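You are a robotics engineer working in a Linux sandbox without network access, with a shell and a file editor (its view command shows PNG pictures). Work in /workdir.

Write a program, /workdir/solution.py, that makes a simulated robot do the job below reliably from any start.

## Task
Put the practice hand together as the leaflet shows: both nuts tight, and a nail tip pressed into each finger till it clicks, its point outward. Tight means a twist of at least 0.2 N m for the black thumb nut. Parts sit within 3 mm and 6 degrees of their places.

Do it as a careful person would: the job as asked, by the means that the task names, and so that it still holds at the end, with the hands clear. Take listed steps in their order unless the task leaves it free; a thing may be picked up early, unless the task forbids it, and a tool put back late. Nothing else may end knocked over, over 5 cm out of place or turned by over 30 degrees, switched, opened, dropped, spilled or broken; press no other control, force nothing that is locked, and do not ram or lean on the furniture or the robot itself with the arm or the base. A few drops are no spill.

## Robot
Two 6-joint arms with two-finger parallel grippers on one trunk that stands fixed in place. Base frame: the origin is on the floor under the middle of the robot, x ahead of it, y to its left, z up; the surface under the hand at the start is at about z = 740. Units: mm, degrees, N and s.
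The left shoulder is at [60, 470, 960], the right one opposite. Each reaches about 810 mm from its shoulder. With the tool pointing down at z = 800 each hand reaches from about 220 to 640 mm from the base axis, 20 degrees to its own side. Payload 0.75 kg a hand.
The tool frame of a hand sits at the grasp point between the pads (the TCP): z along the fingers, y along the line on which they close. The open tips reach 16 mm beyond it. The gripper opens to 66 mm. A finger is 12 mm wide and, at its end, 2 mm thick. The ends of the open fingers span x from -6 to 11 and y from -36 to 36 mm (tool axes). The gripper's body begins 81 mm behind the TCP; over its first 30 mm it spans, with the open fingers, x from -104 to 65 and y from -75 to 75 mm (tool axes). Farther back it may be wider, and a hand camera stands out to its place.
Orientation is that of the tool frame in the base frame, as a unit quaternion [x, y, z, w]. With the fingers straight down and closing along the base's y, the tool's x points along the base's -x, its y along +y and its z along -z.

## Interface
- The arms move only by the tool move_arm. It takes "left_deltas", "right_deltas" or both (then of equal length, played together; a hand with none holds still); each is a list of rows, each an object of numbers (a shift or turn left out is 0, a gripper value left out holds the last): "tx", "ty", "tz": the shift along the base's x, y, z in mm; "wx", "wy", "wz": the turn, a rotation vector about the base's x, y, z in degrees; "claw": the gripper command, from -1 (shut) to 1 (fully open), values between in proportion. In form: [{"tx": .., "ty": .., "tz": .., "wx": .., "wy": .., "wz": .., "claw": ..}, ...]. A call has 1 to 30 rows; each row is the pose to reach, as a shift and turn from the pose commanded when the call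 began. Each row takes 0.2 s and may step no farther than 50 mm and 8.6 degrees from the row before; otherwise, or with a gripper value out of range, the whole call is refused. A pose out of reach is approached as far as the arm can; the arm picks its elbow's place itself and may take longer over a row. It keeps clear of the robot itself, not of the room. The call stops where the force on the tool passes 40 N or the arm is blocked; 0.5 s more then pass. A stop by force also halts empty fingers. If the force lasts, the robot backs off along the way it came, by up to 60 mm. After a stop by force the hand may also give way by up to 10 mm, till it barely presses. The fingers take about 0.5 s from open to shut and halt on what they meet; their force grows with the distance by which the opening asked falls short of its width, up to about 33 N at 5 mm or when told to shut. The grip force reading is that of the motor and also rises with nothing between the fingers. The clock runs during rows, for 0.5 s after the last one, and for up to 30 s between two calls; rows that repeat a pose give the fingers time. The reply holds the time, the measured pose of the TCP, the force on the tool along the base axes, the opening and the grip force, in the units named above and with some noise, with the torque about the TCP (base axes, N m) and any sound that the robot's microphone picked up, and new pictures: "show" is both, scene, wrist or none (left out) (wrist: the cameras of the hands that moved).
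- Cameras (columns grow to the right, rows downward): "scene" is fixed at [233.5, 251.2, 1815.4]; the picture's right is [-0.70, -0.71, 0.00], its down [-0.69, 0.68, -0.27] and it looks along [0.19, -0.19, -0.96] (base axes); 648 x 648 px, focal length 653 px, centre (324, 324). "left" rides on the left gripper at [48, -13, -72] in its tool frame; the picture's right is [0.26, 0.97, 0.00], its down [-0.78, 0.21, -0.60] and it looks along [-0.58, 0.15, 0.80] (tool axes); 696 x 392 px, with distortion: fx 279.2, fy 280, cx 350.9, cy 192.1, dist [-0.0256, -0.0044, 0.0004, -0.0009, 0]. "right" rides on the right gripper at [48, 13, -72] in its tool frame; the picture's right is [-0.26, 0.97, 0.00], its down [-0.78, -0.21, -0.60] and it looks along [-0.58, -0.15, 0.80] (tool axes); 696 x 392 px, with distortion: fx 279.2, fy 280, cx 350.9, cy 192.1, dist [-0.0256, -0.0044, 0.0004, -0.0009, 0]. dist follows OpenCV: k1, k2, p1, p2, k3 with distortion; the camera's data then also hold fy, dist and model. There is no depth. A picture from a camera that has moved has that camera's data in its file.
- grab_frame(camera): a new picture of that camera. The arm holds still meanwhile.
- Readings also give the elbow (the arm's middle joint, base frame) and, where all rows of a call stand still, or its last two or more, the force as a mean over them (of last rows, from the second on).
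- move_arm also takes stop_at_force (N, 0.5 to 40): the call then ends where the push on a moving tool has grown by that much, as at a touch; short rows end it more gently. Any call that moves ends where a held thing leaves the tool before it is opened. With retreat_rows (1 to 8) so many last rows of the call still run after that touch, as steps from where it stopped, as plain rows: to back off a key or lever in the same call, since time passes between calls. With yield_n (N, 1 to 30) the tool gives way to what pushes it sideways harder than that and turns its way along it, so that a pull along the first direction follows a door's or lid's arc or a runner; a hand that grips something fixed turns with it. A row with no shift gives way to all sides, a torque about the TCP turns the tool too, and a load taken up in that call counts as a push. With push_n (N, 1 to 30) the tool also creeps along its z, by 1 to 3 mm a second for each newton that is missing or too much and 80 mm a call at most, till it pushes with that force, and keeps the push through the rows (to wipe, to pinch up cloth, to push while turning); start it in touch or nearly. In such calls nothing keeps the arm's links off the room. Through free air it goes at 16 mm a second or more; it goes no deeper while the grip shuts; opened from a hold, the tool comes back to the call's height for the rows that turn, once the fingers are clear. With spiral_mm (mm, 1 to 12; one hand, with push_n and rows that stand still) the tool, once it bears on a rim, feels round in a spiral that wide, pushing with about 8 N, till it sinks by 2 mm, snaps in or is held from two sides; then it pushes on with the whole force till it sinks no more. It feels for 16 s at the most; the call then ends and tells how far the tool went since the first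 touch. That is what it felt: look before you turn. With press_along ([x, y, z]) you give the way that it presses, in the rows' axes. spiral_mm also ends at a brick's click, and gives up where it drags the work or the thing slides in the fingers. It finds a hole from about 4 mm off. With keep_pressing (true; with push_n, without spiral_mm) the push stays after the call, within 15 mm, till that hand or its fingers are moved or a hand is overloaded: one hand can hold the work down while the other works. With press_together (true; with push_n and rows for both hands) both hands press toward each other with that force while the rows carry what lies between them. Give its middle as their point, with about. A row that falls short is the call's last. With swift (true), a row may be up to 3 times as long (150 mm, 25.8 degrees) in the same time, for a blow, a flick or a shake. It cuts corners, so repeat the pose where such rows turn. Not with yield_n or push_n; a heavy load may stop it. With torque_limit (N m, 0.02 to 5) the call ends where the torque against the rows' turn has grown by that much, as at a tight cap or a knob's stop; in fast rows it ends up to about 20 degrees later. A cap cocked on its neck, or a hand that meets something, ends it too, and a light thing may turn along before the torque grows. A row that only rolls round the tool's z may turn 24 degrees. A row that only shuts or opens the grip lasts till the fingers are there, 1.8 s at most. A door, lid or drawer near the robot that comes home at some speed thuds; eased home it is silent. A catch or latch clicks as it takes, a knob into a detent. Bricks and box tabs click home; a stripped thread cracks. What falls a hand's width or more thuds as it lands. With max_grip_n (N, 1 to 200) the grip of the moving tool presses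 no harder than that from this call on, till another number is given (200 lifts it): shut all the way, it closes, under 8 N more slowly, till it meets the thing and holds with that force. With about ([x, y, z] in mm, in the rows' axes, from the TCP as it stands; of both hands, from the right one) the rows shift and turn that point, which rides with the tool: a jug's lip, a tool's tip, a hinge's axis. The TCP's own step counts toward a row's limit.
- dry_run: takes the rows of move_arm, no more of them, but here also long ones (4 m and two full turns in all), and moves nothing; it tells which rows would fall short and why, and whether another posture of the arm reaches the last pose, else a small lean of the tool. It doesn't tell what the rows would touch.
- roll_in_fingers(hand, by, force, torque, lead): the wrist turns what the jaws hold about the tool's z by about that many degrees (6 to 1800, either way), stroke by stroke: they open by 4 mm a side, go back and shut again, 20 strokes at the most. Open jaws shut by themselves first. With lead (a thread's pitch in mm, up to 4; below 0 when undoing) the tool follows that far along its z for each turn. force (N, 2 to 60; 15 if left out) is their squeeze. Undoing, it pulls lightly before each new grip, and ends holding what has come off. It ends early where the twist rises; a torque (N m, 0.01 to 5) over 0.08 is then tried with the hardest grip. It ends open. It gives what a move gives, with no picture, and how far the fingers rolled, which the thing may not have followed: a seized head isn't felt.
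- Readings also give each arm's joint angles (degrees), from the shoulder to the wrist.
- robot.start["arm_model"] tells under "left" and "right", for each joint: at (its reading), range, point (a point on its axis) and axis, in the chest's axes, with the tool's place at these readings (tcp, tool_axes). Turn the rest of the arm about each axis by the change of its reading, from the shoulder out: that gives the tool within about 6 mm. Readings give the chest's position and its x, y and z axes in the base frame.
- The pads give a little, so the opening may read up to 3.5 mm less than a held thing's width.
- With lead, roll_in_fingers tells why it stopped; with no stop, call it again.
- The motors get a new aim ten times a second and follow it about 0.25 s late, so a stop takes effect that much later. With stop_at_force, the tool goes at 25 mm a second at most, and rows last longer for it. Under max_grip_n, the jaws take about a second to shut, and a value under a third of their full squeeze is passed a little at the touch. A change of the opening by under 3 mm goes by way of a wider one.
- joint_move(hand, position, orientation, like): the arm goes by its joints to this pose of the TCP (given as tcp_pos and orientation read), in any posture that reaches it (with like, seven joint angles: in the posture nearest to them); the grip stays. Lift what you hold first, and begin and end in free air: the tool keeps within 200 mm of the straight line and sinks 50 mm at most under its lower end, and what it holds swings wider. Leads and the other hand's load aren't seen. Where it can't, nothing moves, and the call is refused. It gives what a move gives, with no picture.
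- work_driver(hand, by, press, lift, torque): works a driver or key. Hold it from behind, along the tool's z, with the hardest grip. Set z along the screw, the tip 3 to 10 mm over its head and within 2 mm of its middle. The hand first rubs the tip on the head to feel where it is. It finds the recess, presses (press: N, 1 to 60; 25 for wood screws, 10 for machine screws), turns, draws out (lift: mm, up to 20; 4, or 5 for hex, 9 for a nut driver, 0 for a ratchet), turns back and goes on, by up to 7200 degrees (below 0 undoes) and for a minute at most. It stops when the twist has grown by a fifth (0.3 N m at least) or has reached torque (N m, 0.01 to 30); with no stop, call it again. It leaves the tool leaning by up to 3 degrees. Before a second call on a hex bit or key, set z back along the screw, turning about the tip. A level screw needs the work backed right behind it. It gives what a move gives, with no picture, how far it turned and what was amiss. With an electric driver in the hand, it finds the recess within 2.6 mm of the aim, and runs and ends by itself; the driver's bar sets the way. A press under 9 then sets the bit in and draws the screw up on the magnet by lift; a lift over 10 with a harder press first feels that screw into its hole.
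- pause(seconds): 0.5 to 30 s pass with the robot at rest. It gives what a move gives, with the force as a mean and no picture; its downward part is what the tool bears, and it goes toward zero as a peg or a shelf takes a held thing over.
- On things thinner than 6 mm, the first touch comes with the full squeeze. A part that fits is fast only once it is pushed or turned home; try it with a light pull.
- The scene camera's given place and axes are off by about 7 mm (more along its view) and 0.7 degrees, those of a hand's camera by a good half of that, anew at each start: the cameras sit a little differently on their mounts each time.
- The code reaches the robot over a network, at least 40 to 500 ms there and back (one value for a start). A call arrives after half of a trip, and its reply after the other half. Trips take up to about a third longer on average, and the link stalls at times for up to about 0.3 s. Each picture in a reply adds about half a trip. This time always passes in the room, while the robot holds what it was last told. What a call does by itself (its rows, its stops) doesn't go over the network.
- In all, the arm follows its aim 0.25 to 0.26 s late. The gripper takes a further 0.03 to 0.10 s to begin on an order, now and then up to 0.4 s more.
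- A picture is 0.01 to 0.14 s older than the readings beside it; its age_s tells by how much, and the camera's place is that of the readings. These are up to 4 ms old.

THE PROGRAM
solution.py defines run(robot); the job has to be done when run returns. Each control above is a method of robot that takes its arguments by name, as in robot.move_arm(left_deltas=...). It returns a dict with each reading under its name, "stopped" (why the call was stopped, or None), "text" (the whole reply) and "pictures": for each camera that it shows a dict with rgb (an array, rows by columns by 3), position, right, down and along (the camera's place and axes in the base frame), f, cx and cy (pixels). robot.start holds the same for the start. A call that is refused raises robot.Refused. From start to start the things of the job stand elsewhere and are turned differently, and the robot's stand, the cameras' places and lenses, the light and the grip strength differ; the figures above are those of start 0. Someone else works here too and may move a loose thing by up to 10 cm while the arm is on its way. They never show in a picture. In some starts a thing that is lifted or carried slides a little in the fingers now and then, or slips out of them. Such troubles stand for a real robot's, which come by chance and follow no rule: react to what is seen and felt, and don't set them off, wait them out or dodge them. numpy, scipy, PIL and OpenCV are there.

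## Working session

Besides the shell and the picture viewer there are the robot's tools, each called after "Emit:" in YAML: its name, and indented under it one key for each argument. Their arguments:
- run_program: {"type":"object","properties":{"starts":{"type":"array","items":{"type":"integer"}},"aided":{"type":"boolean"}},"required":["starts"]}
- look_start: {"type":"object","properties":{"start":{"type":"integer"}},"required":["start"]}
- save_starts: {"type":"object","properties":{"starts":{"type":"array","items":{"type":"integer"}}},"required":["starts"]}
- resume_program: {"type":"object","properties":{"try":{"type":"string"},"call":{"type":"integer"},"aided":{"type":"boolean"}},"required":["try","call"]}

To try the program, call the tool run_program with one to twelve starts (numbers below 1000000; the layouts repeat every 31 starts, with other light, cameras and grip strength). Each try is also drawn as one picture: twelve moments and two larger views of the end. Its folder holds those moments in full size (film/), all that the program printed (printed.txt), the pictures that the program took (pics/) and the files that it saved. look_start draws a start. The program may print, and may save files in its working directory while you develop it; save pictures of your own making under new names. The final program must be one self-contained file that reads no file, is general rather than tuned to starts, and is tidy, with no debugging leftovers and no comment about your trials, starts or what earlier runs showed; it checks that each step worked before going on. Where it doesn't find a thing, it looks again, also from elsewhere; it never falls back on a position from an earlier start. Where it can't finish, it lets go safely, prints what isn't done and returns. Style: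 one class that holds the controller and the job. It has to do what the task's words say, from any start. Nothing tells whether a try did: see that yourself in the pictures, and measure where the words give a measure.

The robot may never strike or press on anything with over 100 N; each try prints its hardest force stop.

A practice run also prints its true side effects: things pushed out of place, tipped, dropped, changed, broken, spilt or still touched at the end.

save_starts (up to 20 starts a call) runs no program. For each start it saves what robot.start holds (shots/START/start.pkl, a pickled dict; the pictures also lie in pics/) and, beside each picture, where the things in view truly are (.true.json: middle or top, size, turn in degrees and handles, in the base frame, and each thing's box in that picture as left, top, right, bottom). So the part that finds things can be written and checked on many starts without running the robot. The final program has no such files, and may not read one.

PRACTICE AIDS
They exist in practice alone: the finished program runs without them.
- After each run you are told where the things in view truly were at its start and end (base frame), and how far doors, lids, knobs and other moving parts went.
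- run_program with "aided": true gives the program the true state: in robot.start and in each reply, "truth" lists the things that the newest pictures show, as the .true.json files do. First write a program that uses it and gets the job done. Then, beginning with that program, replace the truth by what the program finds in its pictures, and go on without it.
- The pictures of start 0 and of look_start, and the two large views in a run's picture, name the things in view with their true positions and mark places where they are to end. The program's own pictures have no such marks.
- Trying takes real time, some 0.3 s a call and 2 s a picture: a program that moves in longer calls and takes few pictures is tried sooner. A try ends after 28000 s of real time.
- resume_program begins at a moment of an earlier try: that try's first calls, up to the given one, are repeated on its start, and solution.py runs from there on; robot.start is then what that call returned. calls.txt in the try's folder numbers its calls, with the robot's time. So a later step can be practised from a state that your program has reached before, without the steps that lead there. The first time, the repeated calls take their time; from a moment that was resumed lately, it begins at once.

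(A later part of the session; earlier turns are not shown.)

```bash
cd /workdir/dev; cat p2_vision.py p3_models.py
```

```text
# ---------------------------------------------------------------- fitting shapes to pictures

TABLE, BLUE, WHITE, SKIN, PURPLE, RED, BLACK, HOLE, STEEL, JAW = range(10)
TINTS = np.array([[170, 170, 170], [85, 115, 155], [200, 200, 200], [205, 160, 138], [105, 72, 150],
                  [165, 30, 38], [35, 35, 38], [25, 22, 22], [110, 110, 110], [18, 18, 18]], float)


def contrast_table():
    """For each pair of tints: the colour direction that tells them apart whatever the shading, and how well."""
    step = TINTS[:, None] - TINTS[None]
    grey = step.mean(axis=2, keepdims=True)
    dark = TINTS.max(axis=1) < 50
    share = np.where(dark[:, None] | dark[None], 1.0, 0.08)[..., None]
    table = unit(step - grey + share * grey + 1e-6)
    either_way = (norm(step - grey, axis=2) < 15) & (dark[:, None] == dark[None])
    table[either_way] = 3 ** -0.5
    return table, np.where(either_way, np.where(dark, 0.08, 0.4), 1)


CONTRAST, PLAINNESS = contrast_table()


def shape(*pieces):
    """A rigid body made of convex pieces, each given as (tint, corner points)."""
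    planes, starts, ends, faces, owner = [], [], [], [], []
    for index, (_, points) in enumerate(pieces):
        hull = ConvexHull(points)
        starts.append(sum(map(len, planes)))
        planes.append(np.unique(hull.equations.round(4), axis=0))
        face, slot = np.nonzero(hull.neighbors > np.arange(len(hull.neighbors))[:, None])
        pair = np.stack([hull.equations[face, :3], hull.equations[hull.neighbors[face, slot], :3]], axis=1)
        corners = np.stack([hull.simplices[face, (slot + 1) % 3], hull.simplices[face, (slot + 2) % 3]], axis=1)
        for (a, b), normals in zip(hull.points[corners], pair):
            if normals[0] @ normals[1] < 0.99999:
                cuts = np.linspace(a, b, int(norm(b - a) / 12) + 2)
                ends += zip(cuts[:-1], cuts[1:])
                faces += [normals] * (len(cuts) - 1)
                owner += [index] * (len(cuts) - 1)
    points = np.vstack([points for _, points in pieces])
    middle = (points.min(axis=0) + points.max(axis=0)) / 2
    return Record(pieces=pieces, planes=np.vstack(planes).astype(np.float32), starts=np.array(starts),
                  ends=np.array(ends), faces=np.array(faces), owner=np.array(owner),
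                  tints=np.array([tint for tint, _ in pieces]), points=points,
                  samples=np.unique(np.vstack(ends + [corners.mean(axis=0) for _, corners in pieces]).round(), axis=0),
                  middle=middle, half=np.ptp(points, axis=0) / 2, radius=norm(points - middle, axis=1).max())


def project(view, points):
    """Pixels and depths of points given in the base frame."""
    local = (np.asarray(points, float) - view.pose[:3, 3]) @ view.pose[:3, :3]
    depth = local[..., 2]
    return local[..., :2] / np.maximum(depth, 1)[..., None] * view.focal + view.centre, depth


def rays(view, pixels):
    """Lines of sight through pixels, scaled to a depth of one."""
    plane = (np.asarray(pixels, float) - view.centre) / view.focal
    return np.concatenate([plane, np.ones_like(plane[..., :1])], axis=-1) @ view.pose[:3, :3].T


def on_level(view, pixels, height):
    sight = rays(view, pixels)
    reach = (height - view.pose[2, 3]) / np.minimum(sight[..., 2:], -1e-3)
    return view.pose[:3, 3] + sight * reach


def sample(image, pixels):
    pixels = np.asarray(pixels, np.float32)
    grid = pixels.reshape(len(pixels), -1, 2)
    return cv2.remap(image, grid, None, cv2.INTER_LINEAR).reshape(pixels.shape[:-1] + image.shape[2:])


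def cast(view, pixels, bodies):
    """For each pixel: depth, body, piece and tint of the nearest of the (shape, pose) bodies."""
    sight, eye = rays(view, pixels), view.pose[:3, 3]
    heading = unit(sight)
    depth = np.full(len(sight), np.inf)
    body, piece, tint = np.full(len(sight), -1), np.full(len(sight), -1), np.full(len(sight), TABLE)
    for index, (form, frame) in enumerate(bodies):
        offset = carry(frame, form.middle) - eye
        near = np.nonzero(offset @ offset - np.maximum(heading @ offset, 0) ** 2 < form.radius ** 2)[0]
        if not len(near):
            continue
        gap = -(form.planes[:, :3] @ carry(inverse(frame), eye) + form.planes[:, 3]).astype(np.float32)
        slope = (sight[near] @ frame[:3, :3]).astype(np.float32) @ form.planes[:, :3].T
        slope[slope == 0] = 1e-9
        reach = gap / slope
        enter = np.maximum.reduceat(np.where(slope < 0, reach, 0), form.starts, axis=1)
        leave = np.minimum.reduceat(np.where(slope > 0, reach, 1e9), form.starts, axis=1)
        enter[enter >= leave] = np.inf
        closer = enter.min(axis=1) < depth[near]
        near, first = near[closer], enter.argmin(axis=1)[closer]
        depth[near], body[near], piece[near] = enter.min(axis=1)[closer], index, first
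        tint[near] = form.tints[first]
    return depth, body, piece, tint


def outline(view, form, frame, others, count=260):
    """Points on the edges of a body that ought to show in the picture, or None."""
    eye = carry(inverse(frame), view.pose[:3, 3])
    facing = np.einsum('ijk,ik->ij', form.faces, unit(eye - form.ends[:, 0]))
    rim = (facing[:, 0] > 0) != (facing[:, 1] > 0)
    sharp = np.einsum('ij,ij->i', form.faces[:, 0], form.faces[:, 1]) < 0.3
    crease = sharp & (facing.min(axis=1) > 0) & (form.faces[:, :, 2].max(axis=1) > 0.9)
    crease &= ~np.isin(form.tints[form.owner], (HOLE, JAW, STEEL))
    corners, depth = project(view, carry(frame, form.ends))
    size = np.array(view.rgb.shape[1::-1])
    framed = ((corners > -30) & (corners < size + 30)).all(axis=(1, 2)) & (depth.min(axis=1) > 20)
    chosen = np.nonzero((rim | crease) & framed)[0]
    if not len(chosen):
        return None
    length = norm(corners[chosen, 1] - corners[chosen, 0], axis=1) + 1e-9
    total = np.cumsum(length)
    marks = np.arange(0.5, total[-1], max(2.0, total[-1] / count))
    if not len(marks):
        return None
    slot = np.searchsorted(total, marks)
    edge, part = chosen[slot], ((total[slot] - marks) / length[slot])[:, None]
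    points = form.ends[edge, 0] * part + form.ends[edge, 1] * (1 - part)
    pixels, depth = project(view, carry(frame, points))
    normal = unit(corners[edge, 1] - corners[edge, 0]) @ [[0, 1], [-1, 0]]
    faces = form.faces[edge]
    top = faces[np.arange(len(edge)), faces[:, :, 2].argmax(axis=1)]
    outward = faces.sum(axis=1) - crease[edge, None] * 2 * top
    beyond = project(view, carry(frame, points + 0.1 * outward))[0] - pixels
    normal *= np.where((beyond * normal).sum(axis=1) < 0, -1, 1)[:, None]
    found = cast(view, np.vstack([pixels - 0.4 * normal, pixels + 1.5 * normal]), [(form, frame)] + others)
    (_, far), (body, next_body), (piece, next_piece), (tint, next_tint) = (np.split(a, 2) for a in found)
    same_piece = (next_body == 0) & (next_piece == piece)
    keep = (body == 0) & (piece == form.owner[edge]) & (crease[edge] == same_piece)
    keep &= same_piece | (far > depth - 4)
    keep &= same_piece | (tint != next_tint) | (far > depth + 6)
    keep &= sample(view.clear, pixels) > 0.99
    if keep.sum() < 6:
        return None
    # An upright white face takes on the colour of what it stands on.
    upright = faces[np.arange(len(edge)), facing[edge].argmax(axis=1)] @ frame[2, :3] < 0.5
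    next_tint[upright & (tint == WHITE) & (next_tint == BLUE)] = WHITE
    return Record(points=points[keep], pixels=pixels[keep], normal=normal[keep], piece=piece[keep],
                  tint=tint[keep], colour=CONTRAST[tint, next_tint][keep], plain=PLAINNESS[tint, next_tint][keep])


def peaks(response, steps, floor):
    """Places and heights of the three best maxima of each row."""
    left, middle, right = response[:, :-2], response[:, 1:-1], response[:, 2:]
    height = np.where((middle > left) & (middle >= right) & (middle > floor), middle, 0)
    place = steps[1:-1] + 0.5 * (right - left) / np.maximum(2 * middle - left - right, 1e-6) * (steps[1] - steps[0])
    best = np.argsort(-height, axis=1)[:, :3]
    height, place = np.take_along_axis(height, best, 1), np.take_along_axis(place, best, 1)
    return np.where(height > 0, place, 1e3), height


def cross_sections(view, marks, span, sides):
    """Steps across each mark, the colours met there and whether the picture is clear there."""
    steps = np.arange(-span - 1.5, span + 1.6, 0.5)
    across = marks.pixels[:, None] + steps[:, None] * marks.normal[:, None]
    along = (marks.normal @ [[0, 1], [-1, 0]])[:, None]
    colours = sum(sample(view.rgb, across + side * along) for side in sides) / len(sides)
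    return steps, colours, sample(view.clear, across) > 0.99


def find_edges(view, marks, span):
    """Looks across each mark for the colour step that belongs there."""
    steps, colours, clear = cross_sections(view, marks, span, (-1, 0, 1))
    profile = np.einsum('ijk,ik->ij', colours, marks.colour)
    drop = profile[:, :-4] + profile[:, 1:-3] - profile[:, 3:-1] - profile[:, 4:]
    drop = np.where(marks.plain[:, None] < 1, abs(drop), drop) * clear[:, 2:-2]
    marks.offset, height = peaks(drop, steps[2:-2], 7.0)
    marks.trust = np.minimum(height / 20, 1) * (height / np.maximum(height[:, :1], 1e-6)) ** 1.5
    marks.trust *= np.where(marks.plain < 1, 0.6, 1)[:, None]
    return marks


def equations(view, marks, frame, about, width):
    """Normal equations for the twist about a point that puts a body's marks on the edges found."""
    rows = np.arange(len(marks.points))
    points = carry(frame, marks.points)
    pixels, depth = project(view, points)
    miss = marks.offset - ((pixels - marks.pixels) * marks.normal).sum(axis=1)[:, None]
    weight = marks.trust / (1 + (miss / width) ** 2) ** 2
    best = weight.argmax(axis=1)
    marks.miss = miss[rows, best]
    plane = (pixels - view.centre) / view.focal
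    pull = np.c_[marks.normal, -(marks.normal * plane).sum(axis=1)] @ view.pose[:3, :3].T
    pull *= (view.focal / np.maximum(depth, 20))[:, None]
    slopes = np.c_[pull, np.cross(points - about, pull) * RAD]
    weighted = slopes.T * weight[rows, best] * min(1, 120 / len(rows)) / max(1, width) ** 2
    return weighted @ slopes, weighted @ marks.miss


def fit(views, form, prior, spread, others=(), spans=(10, 4, 2.5)):
    """Fits a body to pictures. `spread` is the covariance of the prior pose's twist."""
    frame, stiffness = prior, np.linalg.inv(spread)
    for span in spans:
        seen = [(view, outline(view, form, frame, list(others))) for view in views]
        seen = [(view, find_edges(view, marks, span)) for view, marks in seen if marks]
        if not seen:
            return Record(pose=prior, spread=spread, score=0.0, count=0)
        for width in span * np.array([0.9, 0.6, 0.45, 0.35]):
            terms = [equations(view, marks, frame, frame[:3, 3], width) for view, marks in seen]
            certainty, pull = map(sum, zip(*terms))
            frame = twisted(frame, np.linalg.solve(certainty + stiffness,
                                                   pull + stiffness @ twist_between(frame, prior)))
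    miss, tint, plain = (np.concatenate([getattr(marks, name) for _, marks in seen])
                         for name in ('miss', 'tint', 'plain'))
    # Edges between two dark faces count only in a light that shows them.
    score = max(np.average(1 / (1 + (miss / 1.2) ** 4), weights=weights / np.sqrt(np.bincount(tint)[tint]))
                for weights in (plain, np.maximum(plain, 0.4)))
    return Record(pose=frame, spread=np.linalg.inv(certainty + stiffness), count=len(miss), score=score)


def loose(*sigmas):
    return np.diag(np.square(sigmas, dtype=float))


def lens_maps(picture):
    """Where each pixel of the undistorted picture lies in the raw one."""
    height, width = picture['rgb'].shape[:2]
    focal, cx, cy = picture['f'], picture['cx'], picture['cy']
    raw = np.array([[focal, 0, cx], [0, picture.get('fy', focal), cy], [0, 0, 1]])
    ideal = np.array([[focal, 0, cx], [0, focal, cy], [0, 0, 1]])
    bend = np.array(picture.get('dist', np.zeros(5)), float)
    return cv2.initUndistortRectifyMap(raw, bend, None, ideal, (width, height), cv2.CV_32FC1)


def camera_pose(picture):
    left, _, right = np.linalg.svd(np.array([picture['right'], picture['down'], picture['along']], float).T)
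    return pose(picture['position'], left @ right)


def white_balance(rgb):
    """Channel gains that make the table and the other greyish things grey."""
    colours = cv2.blur(rgb.astype(np.float32), (5, 5))[::4, ::4].reshape(-1, 3) + 1
    colours = colours[(colours[:, 1] > 90) & (colours.max(axis=1) < 235)]
    cast_of = np.log(colours / colours[:, 1:2])
    middle = np.array([0.05, 0, -0.1])
    for radius in (0.2, 0.1, 0.06):
        near = norm(cast_of - middle, axis=1) < radius
        if near.any():
            middle = np.median(cast_of[near], axis=0)
    return np.exp(-middle).astype(np.float32)


def make_view(picture, maps, gains):
    raw = picture['rgb'].astype(np.float32)
    rgb = raw * (1 + (gains - 1) * np.minimum((255 - raw.min(axis=2, keepdims=True)) / 20, 1))
    red, green, blue = np.moveaxis(rgb, 2, 0)
    clipped = raw[..., 0] > 250
    red[clipped] = np.maximum(red, green * (green / (blue + 1)) ** 1.4)[clipped]
    rgb = cv2.remap(rgb, *maps, cv2.INTER_CUBIC)
    clear = np.zeros(rgb.shape[:2], np.float32)
    clear[3:-3, 3:-3] = 1
    return Record(rgb=cv2.GaussianBlur(rgb, (0, 0), 0.6), clear=clear, pose=camera_pose(picture),
                  focal=float(picture['f']), centre=np.array([picture['cx'], picture['cy']]) - 0.5)




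# ---------------------------------------------------------------- the things and their places
# A part's own frame has its origin in the middle of its underside and x toward the fingertips.

TABLE_TOP, MAT_TOP = 740.0, 746.0
MAT_SIZE, GRID_SIZE, GRID_CELLS = np.array([298.0, 778.5]), np.array([277.2, 757.6]), (14, 38)
TABLE_FRONT, TABLE_BACK, TABLE_SIDE = -200, 215, 640
LEAFLET_FOOT = [(x, y, 0) for x in (205, 400) for y in (-235, 365)]
PLATE_SIZE, PLATE_TOP = np.array([241.7, 179.6]), 12
STUDS, PINS, POST = [(-93, 10), (-27, 10)], [(82, -40), (82, 60)], (-2, -70)
PEGS = [(7, -36, -50), (59, -33, -15), (59, -11, -4.5), (59, 11, 5), (59, 33, 16.5)]
# Length, width and length of the white tang.
FINGERS = {'thumb': (82.5, 22, 36), 'long finger': (105.5, 19.2, 24), 'medium finger': (93.5, 18.3, 24),
           'short finger': (80.5, 16.2, 24)}


def circle(radius, x=0.0, y=0.0, sides=24):
    angles = np.arange(sides) * 2 * np.pi / sides
    return np.c_[x + radius * np.cos(angles), y + radius * np.sin(angles)]


def oblong(length, width, x=0.0, y=0.0, yaw=0.0):
    corners = np.array([[1, 1], [-1, 1], [-1, -1], [1, -1]]) * [length / 2, width / 2]
    return corners @ rz(yaw)[:2, :2].T + [x, y]


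def prism(plan, *heights):
    return np.vstack([np.c_[plan, np.full(len(plan), z)] for z in heights])


def block(length, width, height, bevel):
    return np.vstack([prism(oblong(length, width), bevel, height - bevel),
                      prism(oblong(length - 2 * bevel, width - 2 * bevel), 0, height)])


def hole(plan, height):
    return HOLE, np.vstack([prism(plan, height + 0.02), np.r_[plan.mean(axis=0), height - 0.3]])


def section(x, width, low, high):
    """A finger's cross-section: a box with well rounded corners."""
    ring = circle(1, sides=16) @ rz(11.25)[:2, :2]
    ring = np.sign(ring) * (abs(ring) / ring.max()) ** 0.62
    return np.c_[np.full(16, x), ring * [width / 2, (high - low) / 2] + [0, (high + low) / 2]]


def finger_shape(length, width, tang):
    root, tip, bed = -length / 2, length / 2, 0.93 * width
    return shape((SKIN, np.vstack([section(root + tang, width, 0, 17.8), section(tip - 24, bed, 0, 14)])),
                 (SKIN, np.vstack([section(tip - 24, bed, 0, 11.2), section(tip - 9, 0.98 * bed, 0, 11.2),
                                   section(tip - 3, 0.78 * bed, 0.4, 11.1), section(tip, 0.38 * bed, 0.8, 11.1)])),
                 (WHITE, prism(oblong(tang + 1, 13.2, root + (tang + 1) / 2), 0, 8.1)),
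                 hole(oblong(12.4, 4.3, root + 10), 8.1), hole(oblong(8.2, 3.0, tip - 12.5), 11.2))


def shell_pieces(top, *levels):
    """The outline and holes that both shells share, from (height, inset) levels."""
    wrist, hand = [], []
    for z, inset in levels:
        wrist += [prism(circle(10 - inset, x, y, 12), z) for x in (-59.1, -25) for y in (-18.3, 18.3)]
        hand += [prism(circle(10 - inset, 58.8, y, 12), z) for y in (-36.3, 36.3)]
        hand += [[(x, y - inset * np.sign(y), z) for x, y in
                  ((-31.4, 28.3), (5, 43.7), (17, 46.3), (-30.7, -28.3), (-4.6, -43.3), (5.4, -46.3))]]
    return [(SKIN, np.vstack(wrist)), (SKIN, np.vstack(hand))] + [hole(circle(3.35, x, 0, 12), top) for x in (-47, 19)]


def nail_shape():
    """The origin is where the peg leaves the shell."""
    half = np.array([[-9.2, 1.2], [-7, 5.6], [-4, 6.9], [3, 7], [9, 6.7], [14, 5.3], [18, 2.7], [19.5, 0.7]])
    plan = np.vstack([half, half * [1, -1]])
    return shape((RED, np.vstack([prism(plan, 0, 2.7), prism(plan * [0.7, 0.3] + [1, 0], 4)])),
                 (RED, prism(oblong(8, 3), -6, 0.5)))


def disc_shape(tint, radius, height):
    bore = circle(3.35, sides=12)
    return shape((tint, prism(circle(radius), 0, height)), hole(bore, height), (HOLE, -hole(bore, 0)[1]))


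MAT = shape((BLUE, prism(oblong(*MAT_SIZE), -6, 0)))
HOLDER = shape((WHITE, prism(oblong(19.3, 10.4, 1.4), -12, -0.1)))
HOLDER_PLACES = [flat(-44.7, -150 - 50 * index, 12, 180) for index in range(5)]
FORMS = {
    'rest': shape((WHITE, block(*PLATE_SIZE, PLATE_TOP, 1.7)), (PURPLE, prism(circle(13.9, *POST), 12, 39)),
                  *[(STEEL, prism(circle(2.95, *place, 12), 12, 75)) for place in STUDS],
                  *[(STEEL, prism(circle(2.95, *place, 12), 12, 23.2)) for place in PINS]),
    'palm': shape(*shell_pieces(18.1, (0, 2.3), (2, 0), (10, 0)), (SKIN, prism(oblong(104.2, 43.2, -13, 2.6), 5, 18.1)),
                  *[(WHITE, prism(oblong(12, 4, *peg), 10, 16.8)) for peg in PEGS]),
    'dome': shape(*shell_pieces(14, (0, 0.2), (7.5, 0.2), (11, 1.7), (14, 6.7))),
    'bolster': shape((PURPLE, block(135.5, 47.9, 28, 1.4))),
    **{name: finger_shape(*size) for name, size in FINGERS.items()},
    'riser': disc_shape(WHITE, 14.05, 18),
    'nut': disc_shape(BLACK, 12.85, 13),
    'nail': nail_shape(),
}
ROUND = ('riser', 'nut')
# The sides on which each kind can lie, the right one first.
SIDES = {kind: [rx(0)] for kind in FORMS}
SIDES.update({kind: [rx(0), rx(90), rx(-90), rx(180)] for kind in FINGERS})
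SIDES.update({kind: [rx(0), ry(90)] for kind in ROUND}, nail=[rx(0), ry(22), ry(-40), rx(46), rx(-46), rx(180)])
SYMMETRY = {'riser': 15, 'nut': 15, 'bolster': 180}

# The gripper in its tool frame. A jaw's y counts from the inside of its tip.
TIP = np.array([2.8, 0.0, 16.0])
BLADE = np.array([[x, y, 16] for x in (-1.9, 7.6) for y in (0.15, 2.3)] +
                 [[x, y, -38] for x in (-21.1, 19.6) for y in (5.4, 23.5)])
JAW_BASE = np.vstack([BLADE[4:], [[x, y, z] for x, z in ((25.7, -44.4), (29, -49), (29.4, -55), (23, -70), (-36, -80))
                                  for y in (7.5, 25)]])
JAWS = [(shape((JAW, BLADE * [1, side, 1])), side) for side in (1, -1)]
JAW_BASES = [(shape((JAW, JAW_BASE * [1, side, 1])), side) for side in (1, -1)]
GRIPPER = shape((JAW, prism(oblong(169, 150, -19.5), -125, -81)), (JAW, prism(oblong(52, 72, 57), -105, -60)))


def jaw_bodies(tool, opening, pieces):
    return [(form, tool @ pose([0, side * opening / 2, 0])) for form, side in pieces]


def gripper_bodies(tool, opening):
    return jaw_bodies(tool, opening, JAWS + JAW_BASES) + [(GRIPPER, tool)]
```

```bash
cd /workdir/dev; cat p6_control.py
```

```text
# ---------------------------------------------------------------- the controller and the job

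WIDE_OPEN, FIRM_GRIP = 66, 60
RELAY_COST = 3
DRAG_FORCE, TIGHT_TORQUE = 15, 0.21


class HandBuilder:
    """Drives the robot through the leaflet's steps."""

    def __init__(self, robot):
        self.robot = robot
        self.arms = [self.new_arm(hand) for hand in HANDS]
        self.steps = leaflet_steps()
        self.things, self.hunches = [], []
        self.mat = self.rest = self.reply = self.lost = self.move = None
        self.dice, self.mishaps, self.pulls, self.clicked = np.random.default_rng(0), 0, 0, False
        self.note(robot.start)

    # ------------------------------------------------------------ moving

    def new_arm(self, hand):
        start = self.robot.start
        picture = start['pictures'][hand]
        return Record(name=hand, shoulder=np.add(start['chest position'], start['arm_model'][hand]['point'][1]),
                      ways=np.zeros(6), trims=np.zeros((2, 6)), errors=np.zeros(len(ERROR_SIGMAS)),
                      mount=inverse(self.read_pose(start, hand)) @ camera_pose(picture), maps=lens_maps(picture),
                      gains=white_balance(picture['rgb']), aim=None, held=None, parked=False)

    @staticmethod
    def read_pose(reply, hand):
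        return pose(reply[hand + '_tcp_pos'], Rotation.from_quat(reply[hand + '_orientation']).as_matrix())

    def note(self, reply):
        self.reply = reply
        for arm in self.arms:
            arm.read = self.read_pose(reply, arm.name)
            joints = np.delete(reply[arm.name + '_joint angles'], 2)
            joints[[0, 3, 5]] *= -SIDE[arm.name]
            arm.joints = best_joints(arm.shoulder, arm.read, joints)
            arm.tool = true_tool(arm.shoulder, arm.errors, arm.joints)
            arm.width = reply[arm.name + '_gripper_width']
            arm.force = np.array(reply[arm.name + '_force'])
            if arm.held:
                arm.held.pose = arm.tool @ arm.held.local

    def call(self, control, **arguments):
        self.note(getattr(self.robot, control)(**arguments))
        text = self.reply['text']
        self.clicked |= 'snap' in text or 'click' in text
        stopped = self.reply['stopped'] or 'an arm fell short of its pose' * ('out of reach' in text)
        if stopped:
            self.forget_aims()
        for arm in self.arms:
            if arm.held and ('left the tool' in stopped or arm.width < arm.held.width / 2):
                thing, arm.held = arm.held, None
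                self.lose(thing, 'slipped out of the jaws')
        if stopped and 'torque grew' not in stopped:
            raise RuntimeError(stopped)

    def forget_aims(self):
        for arm in self.arms:
            arm.aim = None

    def aim_of(self, arm):
        """The commanded pose. Where it isn't known, the present pose is commanded outright."""
        if arm.aim is None:
            arm.aim = chain(arm.shoulder, self.lead(arm, arm.joints, 0))[0]
            with suppress(self.robot.Refused):
                self.call('joint_move', hand=arm.name, position=arm.aim[:3, 3].tolist(),
                          orientation=Rotation.from_matrix(arm.aim[:3, :3]).as_quat().tolist(),
                          like=self.reply[arm.name + '_joint angles'])
        return arm.aim

    def play(self, arm, aims, opening=None, **options):
        """Commands a series of poses."""
        queue = [self.aim_of(arm)]
        for aim in aims:
            last, step = queue[-1], twist_between(queue[-1], aim)
            count = int(max(norm(step[:3]) / 49, norm(step[3:]) / 8.5)) + 1
            queue += [twisted(last, step * (index + 1) / count) for index in range(count)]
        for first in range(1, len(queue), 30):
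            batch = queue[first:first + 30]
            rows = [dict(zip(('tx', 'ty', 'tz', 'wx', 'wy', 'wz'), twist_between(arm.aim, aim).round(5).tolist()))
                    for aim in batch]
            if opening is not None:
                rows[0]['claw'] = float(np.clip(2 * opening / WIDE_OPEN - 1, -1, 1))
            arm.aim = batch[-1]
            self.call('move_arm', **{arm.name + '_deltas': rows}, **options)

    def send(self, arm, joint_aims, **options):
        self.play(arm, [chain(arm.shoulder, np.clip(joints, *JOINT_RANGE.T))[0] for joints in joint_aims], **options)

    def hold(self, arm, **options):
        self.play(arm, [self.aim_of(arm)], **options)

    def roll(self, arm, angle, stride, **options):
        """Turns the tool about its own axis."""
        aim = self.aim_of(arm)
        rows = [dict(zip(('wx', 'wy', 'wz'), (aim[:3, 2] * part).tolist()))
                for part in np.linspace(0, angle, int(abs(angle) / stride) + 2)[1:]]
        arm.aim = aim @ flat(0, 0, 0, angle)
        self.call('move_arm', **{arm.name + '_deltas': rows}, **options)

    @staticmethod
    def lead(arm, joints, ways):
        """The aims that bring the joints to these angles, against weight and friction, as they move in `ways`."""
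        return joints + joint_lag(joints, ways) + arm.trims[0] + arm.trims[1] * ways

    def press(self, arm, force, rows=3):
        """Bears on what the tool touches with this force; none takes the load off it."""
        torques = push_torques(arm.joints, force)
        arm.ways = np.clip(torques / 0.5, -1, 1).round()
        easy = self.lead(arm, arm.joints, arm.ways)
        self.send(arm, [easy + torques * JOINT_GIVE * (row + 1) / rows for row in range(rows)])

    def follow(self, arm, tools, push=0.0, **options):
        """Takes the tool through true poses, pushing along its way with a force."""
        aims, last = [], arm.joints
        for before, tool in zip([arm.tool, *tools], tools):
            joints = read_joints(arm.shoulder, arm.errors, tool)
            moves = abs(joints - last) > 0.05
            arm.ways[moves] = np.sign(joints - last)[moves]
            last = np.where(moves, joints, last)
            force = push * unit(carry(tool, TIP) - carry(before, TIP))
            aims.append(self.lead(arm, joints, arm.ways) + push_torques(joints, force) * JOINT_GIVE)
        self.send(arm, aims, **options)

    def learn_lag(self, arm):
        """After a move through free air, notes how far each joint has stayed behind its aim."""
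        miss = np.clip(joints_for(arm.shoulder, arm.aim) - self.lead(arm, arm.joints, arm.ways), -0.5, 0.5)
        arm.trims += 0.08 * np.array([miss, miss * arm.ways])

    def glide(self, arm, goal, stride=8, **options):
        self.follow(arm, steps_along(sweep(arm, arm.tool, goal), stride), **options)

    @staticmethod
    def short_of(arm, goal, height):
        """A pose above the goal and nearer the shoulder, from which no joint has to turn back."""
        return shifted(goal, height * (UP - 0.4 * unit(wrist_centre(arm.shoulder, goal) * [1, 1, 0])))

    def inch(self, arm, shift):
        """A small shift without any turn, in which the shoulder only sinks and the elbow only opens."""
        _, axes, places = chain(arm.shoulder, arm.joints)
        slopes = np.cross(axes[:3], places[3] - places[:3]).T * RAD
        waist, _, elbow = np.linalg.solve(slopes, shift)
        elbow = min(elbow, 0)
        shoulder = max((shift[2] - slopes[2, 2] * elbow) / slopes[2, 1], 0)
        if abs(waist) > 0.025:
            slack = self.lead(arm, arm.joints, np.sign(waist))[0] - joints_for(arm.shoulder, arm.aim)[0]
            waist += slack * (slack * waist > 0)
        self.play(arm, [shifted(arm.aim, slopes @ [waist, shoulder, elbow] * share) for share in (0.6, 1)])

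    def approach(self, arm, goal, point=TIP, tolerance=0.9):
        """Comes down on a pose so that a point of the tool meets its place. Returns the shift still lacking."""
        self.glide(arm, self.short_of(arm, goal, 7), 4)
        self.learn_lag(arm)
        outward = unit(wrist_centre(arm.shoulder, goal) * [1, 1, 0])
        trace = []  #D
        for _ in range(5):
            miss = carry(goal, point) - carry(arm.tool, point)
            trace.append((miss @ rz(bearing(outward))).round(1))  #D
            if miss[2] > -0.9 and norm((miss - outward * min(miss @ outward, 0))[:2]) < tolerance:
                break
            self.inch(arm, 0.7 * miss - 0.08 * outward * (miss @ outward))
        self.say('   approach', *trace, twist_between(arm.tool, goal)[3:].round(1))  #D
        return carry(goal, point) - carry(arm.tool, point)

    def clearance(self, tool, opening, load=None, ignored=()):
        """How far the gripper and its load would be from the things, the table, the wall and the leaflet."""
        moving = gripper_bodies(tool, opening) + ([(load.form, tool @ load.local)] if load else [])
        points = np.vstack([carry(frame, form.points) for form, frame in moving])
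        x, y, z = carry(inverse(self.mat), points).T
        leaflet = np.maximum(195 + 0.45 * np.maximum(z, 50) - x, abs(y - 65) - 300)
        heights = points[:, 2] - ground_under([(self.mat, MAT_SIZE)], points)
        least = min(25, heights.min() + 1, leaflet.min(), y.min() + TABLE_SIDE)
        for body in self.bodies(load, *ignored):
            for part in moving:
                least = min(least, gap(part, body, max(least, 0)))
        return least

    def travel(self, arm, goal, opening=None):
        """Goes to a pose by the lowest way that is clear, once the other arm is out of the way."""
        for other in self.arms:
            if other is not arm and not other.parked:
                self.park(other)
        arm.parked = False
        self.swing(arm, goal, opening)

    def swing(self, arm, goal, opening=None):
        far = norm((goal - arm.tool)[:2, 3]) > 60
        for rise in (0, 12, 25, 40, 60, 85, 120):
            level = max(arm.tool[2, 3], goal[2, 3], far * (MAT_TOP + 62)) + rise
            first, last = (shifted(tool, UP * (level - tool[2, 3])) for tool in (arm.tool, goal))
            across = sweep(arm, first, last)
            if self.mat is None or all(self.clearance(tool, max(arm.width, opening or 0), arm.held) > 8 + 6 * far
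                                       for tool in [first] + steps_along(across, 18, 12)):
                break
        way = steps_along(sweep(arm, arm.tool, first), 20) + steps_along(across, 36, 8)
        self.follow(arm, way + steps_along(sweep(arm, last, goal), 20) + [goal], opening=opening)
        self.learn_lag(arm)

    def park(self, arm):
        self.swing(arm, pose([300, 440 * SIDE[arm.name], 960], DOWN))
        arm.parked = True

    # ------------------------------------------------------------ seeing

    def bodies(self, *ignored):
        things = [(thing.form, thing.pose) for thing in self.things if not any(thing is other for other in ignored)]
        return things + [(HOLDER, self.mat @ place) for place in HOLDER_PLACES]

    def look(self, arm):
        self.hold(arm, show='wrist')
        view = make_view(self.reply['pictures'][arm.name], arm.maps, arm.gains)
        view.joints, view.opening = arm.joints, arm.width
        place_view(view, arm)
        return view

    def viewpoint(self, arm, point, distance, heading):
        """A tool pose from which the clear part of the picture shows a point, as steeply as the arm can."""
        sight = unit(arm.mount[:3, :3] @ [0, -0.38, 1])
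        sideways = unit(np.cross(point - arm.shoulder, UP))
        for slant in range(0, 60, 8):
            for change in (0, -45, 45, -90, 90, 180):
                axes = turn(sideways * slant) @ tool_axes(heading + change, -12)
                tool = pose(point - axes @ (sight * distance + arm.mount[:3, 3]), axes)
                if strain(arm, tool) < 1 and self.clearance(tool, WIDE_OPEN) > 24:
                    return tool
        return None

    def look_at(self, arm, point, distance, heading, opening=WIDE_OPEN):
        tool = self.viewpoint(arm, point, distance, heading)
        if tool is not None:
            self.travel(arm, tool, None if arm.held else opening)
        return self.look(arm)

    def survey(self, arm):
        """Pictures of the arm's half of the table."""
        side = SIDE[arm.name]
        return [self.look_at(arm, carry(self.mat, [x, side * y, 0]), distance, side * heading, opening)
                for x, y, distance, heading, opening in SURVEY]

    def get_bearings(self):
        """Finds the mat, calibrates both arms on it and finds all the things."""
        self.stand_clear()
        for picture in (self.robot.grab_frame(camera='scene'), self.robot.start):
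            scene = picture['pictures']['scene']
            if self.mat is None:
                self.mat = find_mat(make_view(scene, lens_maps(scene), white_balance(scene['rgb'])))
        if self.mat is None:
            raise RuntimeError('the work mat is not to be seen')
        views = []
        for arm in self.arms:
            own = self.survey(arm)
            gains = white_balance(np.vstack([view.rgb[:130] for view in own]))
            arm.gains *= gains
            for view in own:
                view.rgb *= gains
            for span in (30, 12, 5):
                calibrate(arm, own, None, span)
            for span in (70, 40, 20, 10, 6, 4, 2.5):
                agreement = calibrate(arm, own, self.mat, span, with_grid=span < 7)
            self.say('calibrated', arm.name, round(agreement, 2), arm.errors)  #D
            if agreement < 0.8:
                raise RuntimeError(f'the {arm.name} camera could not be lined up with the mat')
            views += own
        self.identify(views)
        return True

    def slabs(self):
        """The flat tops on which a part may come to lie, from the lowest up."""
        slabs = [(self.mat, MAT_SIZE)]
        if not self.lacking('rest'):
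            slabs.append((self.rest.pose @ pose(UP * PLATE_TOP), PLATE_SIZE))
            slabs += [(thing.pose @ pose(thing.form.middle + thing.form.half * UP), 2 * thing.form.half[:2])
                      for thing in self.riders()]
        return sorted(slabs, key=lambda slab: slab[0][2, 3])

    def riders(self):
        return [thing for thing in self.things if thing.step]

    def lacking(self, kind):
        wanted = max(1, sum(step.kind == kind for step in self.steps))
        return wanted - sum(thing.kind == kind for thing in self.things)

    def identify(self, views):
        """Adds the things that aren't known yet and show in the pictures, the large and the plain cases first."""
        found = []
        if self.lost and self.lacking(self.lost.kind):
            found = [self.match(views, self.lost.kind, [(self.lost.pose, loose(4, 4, 3, 3, 3, 4))])]
            self.admit(found, 0.75)
        if self.lacking('rest'):
            self.admit(self.matches(views, colour_maps(views, self.slabs(), 16), 'rest', np.eye(3)), 0.6)
        maps = colour_maps(views, self.slabs(), 14)
        for thing in self.riders():
            for tint, points in thing.form.pieces:
                maps[tint] = np.minimum(maps[tint], vacancy(self.mat, [carry(thing.pose, points)]))
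        for kinds in (('palm', 'dome', 'bolster'), FINGERS, ('riser', 'nut', 'nail')):
            upright = [one for kind in filter(self.lacking, kinds) for one in self.matches(views, maps, kind, rx(0))]
            self.admit(upright, 0.8 if kinds is FINGERS else 0.68)
            found += upright
        for kind in filter(self.lacking, FORMS):
            for side in SIDES[kind][1:]:
                found += self.matches(views, maps, kind, side)
        self.admit(found, 0.72)
        found += [self.rummage(views, match) for match in self.doubtful(found)[:4]]
        self.admit(found, 0.64)
        self.hunches = [match.pose[:3, 3] for match in self.doubtful(found)]

    def is_free(self, kind, frame):
        """Whether a thing could be here without sharing its room with a known one."""
        form = FORMS[kind]
        raised = carry(frame, form.points)[:, 2].min() > MAT_TOP + PLATE_TOP - 3
        return all(gap((form, frame), (other, place), 0) > (-6.5 if raised else -4) and
                   (other is not form or norm(carry(frame, form.middle) - carry(place, form.middle)) > 10)
                   for other, place in self.bodies(*(self.riders() if kind == 'rest' else [self.rest] * int(raised))))

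    def match(self, views, kind, ways):
        """The best fit of a kind of thing from any of several (pose, spread) beginnings."""
        form, others = FORMS[kind], self.bodies() + [(MAT, self.mat)]
        chosen = best_views(views, form, ways[0][0], 3)
        best = max((fit(chosen, form, *way, others, (7, 3.5, 2.5)) for way in ways), key=lambda one: one.score)
        best.score *= min(1, best.count / 60)
        return Record(kind=kind, form=form, step=None, **vars(best))

    def matches(self, views, maps, kind, side):
        """Fits of a kind of thing at the places where the colour maps suggest it."""
        taken = [carry(frame, points) for other, frame in self.bodies(*self.riders()) for _, points in other.pieces
                 if kind != 'nail' and np.ptp(points[:, 0]) < PLATE_SIZE[0] - 1]
        vacant, found = vacancy(self.mat, taken + [carry(self.mat, LEAFLET_FOOT)]), []
        for place in likely_places(maps, vacant, self.mat, kind, side, self.lacking(kind) + 5 + 4 * (kind in ROUND)):
            ways = lying_poses(FORMS[kind], self.slabs(), place)
            if kind == 'nail' and side[2, 2] > 0.99:
                ways = [(self.mat @ holder, loose(1, 1, 0.5, 0.3, 0.3, 2)) for holder in HOLDER_PLACES
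                        if norm((self.mat @ holder - place)[:2, 3]) < 10] or ways
            ways = [way for way in ways if self.is_free(kind, way[0])]
            if ways:
                found.append(self.match(views, kind, ways))
        return found

    def rummage(self, views, match):
        """Improves a doubtful fit by beginning anew from odd poses round it."""
        for scale in np.linspace(1.6, 0.6, 20):
            middle = pose(match.form.middle)
            guess = twisted(match.pose @ middle, self.dice.normal(size=6) * scale * [3, 3, 5, 10, 10, 8])
            trial = self.match(views, match.kind, [(guess @ inverse(middle), loose(6, 6, 6, 12, 12, 12))])
            sunk = carry(trial.pose, trial.form.points)[:, 2].min() < TABLE_TOP - 2
            if trial.score > match.score and not sunk and self.is_free(trial.kind, trial.pose):
                match = trial
        return match

    def doubtful(self, matches):
        """The fits that may still be things that are lacking, the best first."""
        return [match for match in sorted(matches, key=lambda match: -match.score)
                if match.score > 0 and self.lacking(match.kind) and self.is_free(match.kind, match.pose)]

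    def admit(self, matches, least):
        for match in self.doubtful(matches):
            if match.score > least and self.doubtful([match]):
                self.things.append(match)
                if match.kind == 'rest':
                    if self.rest:
                        self.shift_rest(match.pose @ inverse(self.rest.pose))
                    self.rest = match
                self.say('found', match.kind, round(match.score, 2), self.where(match.pose))  #D

    def shift_rest(self, motion):
        """Moves the rest along with the seated parts."""
        for thing in [self.rest] + self.riders():
            thing.pose = motion @ thing.pose

    def lose(self, thing, how):
        self.things = [other for other in self.things if other is not thing]
        self.lost, self.hunches = thing, [thing.pose[:3, 3]]
        raise RuntimeError(f'the {thing.kind} {how}')

    def track(self, view, thing, drift=(0.5, 0.5, 0.3, 0.1, 0.1, 0.3), guesses=()):
        """Updates a thing's pose from a picture. Returns how well it matches, or None if it is out of view."""
        others = self.bodies(thing) + [(MAT, self.mat)]
        result = fit([view], thing.form, thing.pose, thing.spread + loose(*drift), others, (6, 3, 2))
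        if result.count < 25:
            return None
        if result.score < 0.75:
            ways = [(thing.pose, thing.spread + loose(5, 5, *drift[2:5], 8))]
            ways += [(guess, loose(3, 3, 3, 4, 4, 4)) for guess in guesses]
            wider = max((fit([view], thing.form, *way, others, (20, 10, 5, 2.5)) for way in ways),
                        key=lambda one: one.score * (one.count >= 25))
            if wider.score > result.score + 0.1:
                result = wider
        self.say('   track', thing.kind, round(result.score, 2), result.count, twist_between(thing.pose, result.pose), np.sqrt(np.diag(result.spread)))  #D
        if result.score > 0.5:
            if thing.kind in ROUND:
                result.pose = result.pose @ flat(0, 0, 0, yaw_of(inverse(result.pose) @ thing.pose))
            if thing is self.rest or thing.kind == 'palm' and thing.step:
                self.shift_rest(result.pose @ inverse(thing.pose))
            thing.pose, thing.spread = result.pose, result.spread
        return result.score

    def track_held(self, view, arm):
        """Updates how the held part sits in the jaws, in which it may also have swung."""
        thing, tips = arm.held, arm.tool @ pose(TIP)
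        restate = lever(thing.pose[:3, 3] - tips[:3, 3]) @ both(arm.tool)
        thing.spread = restate @ loose(0.7, 0.3, 0.5, 1.5, 2, 1.5) @ restate.T
        swings = [tips @ pose(axes=ry(angle)) @ inverse(tips) @ thing.pose for angle in range(-75, 76, 10)]
        score = self.track(view, thing, (0.1,) * 6, swings)
        thing.local = inverse(arm.tool) @ thing.pose
        return score
```

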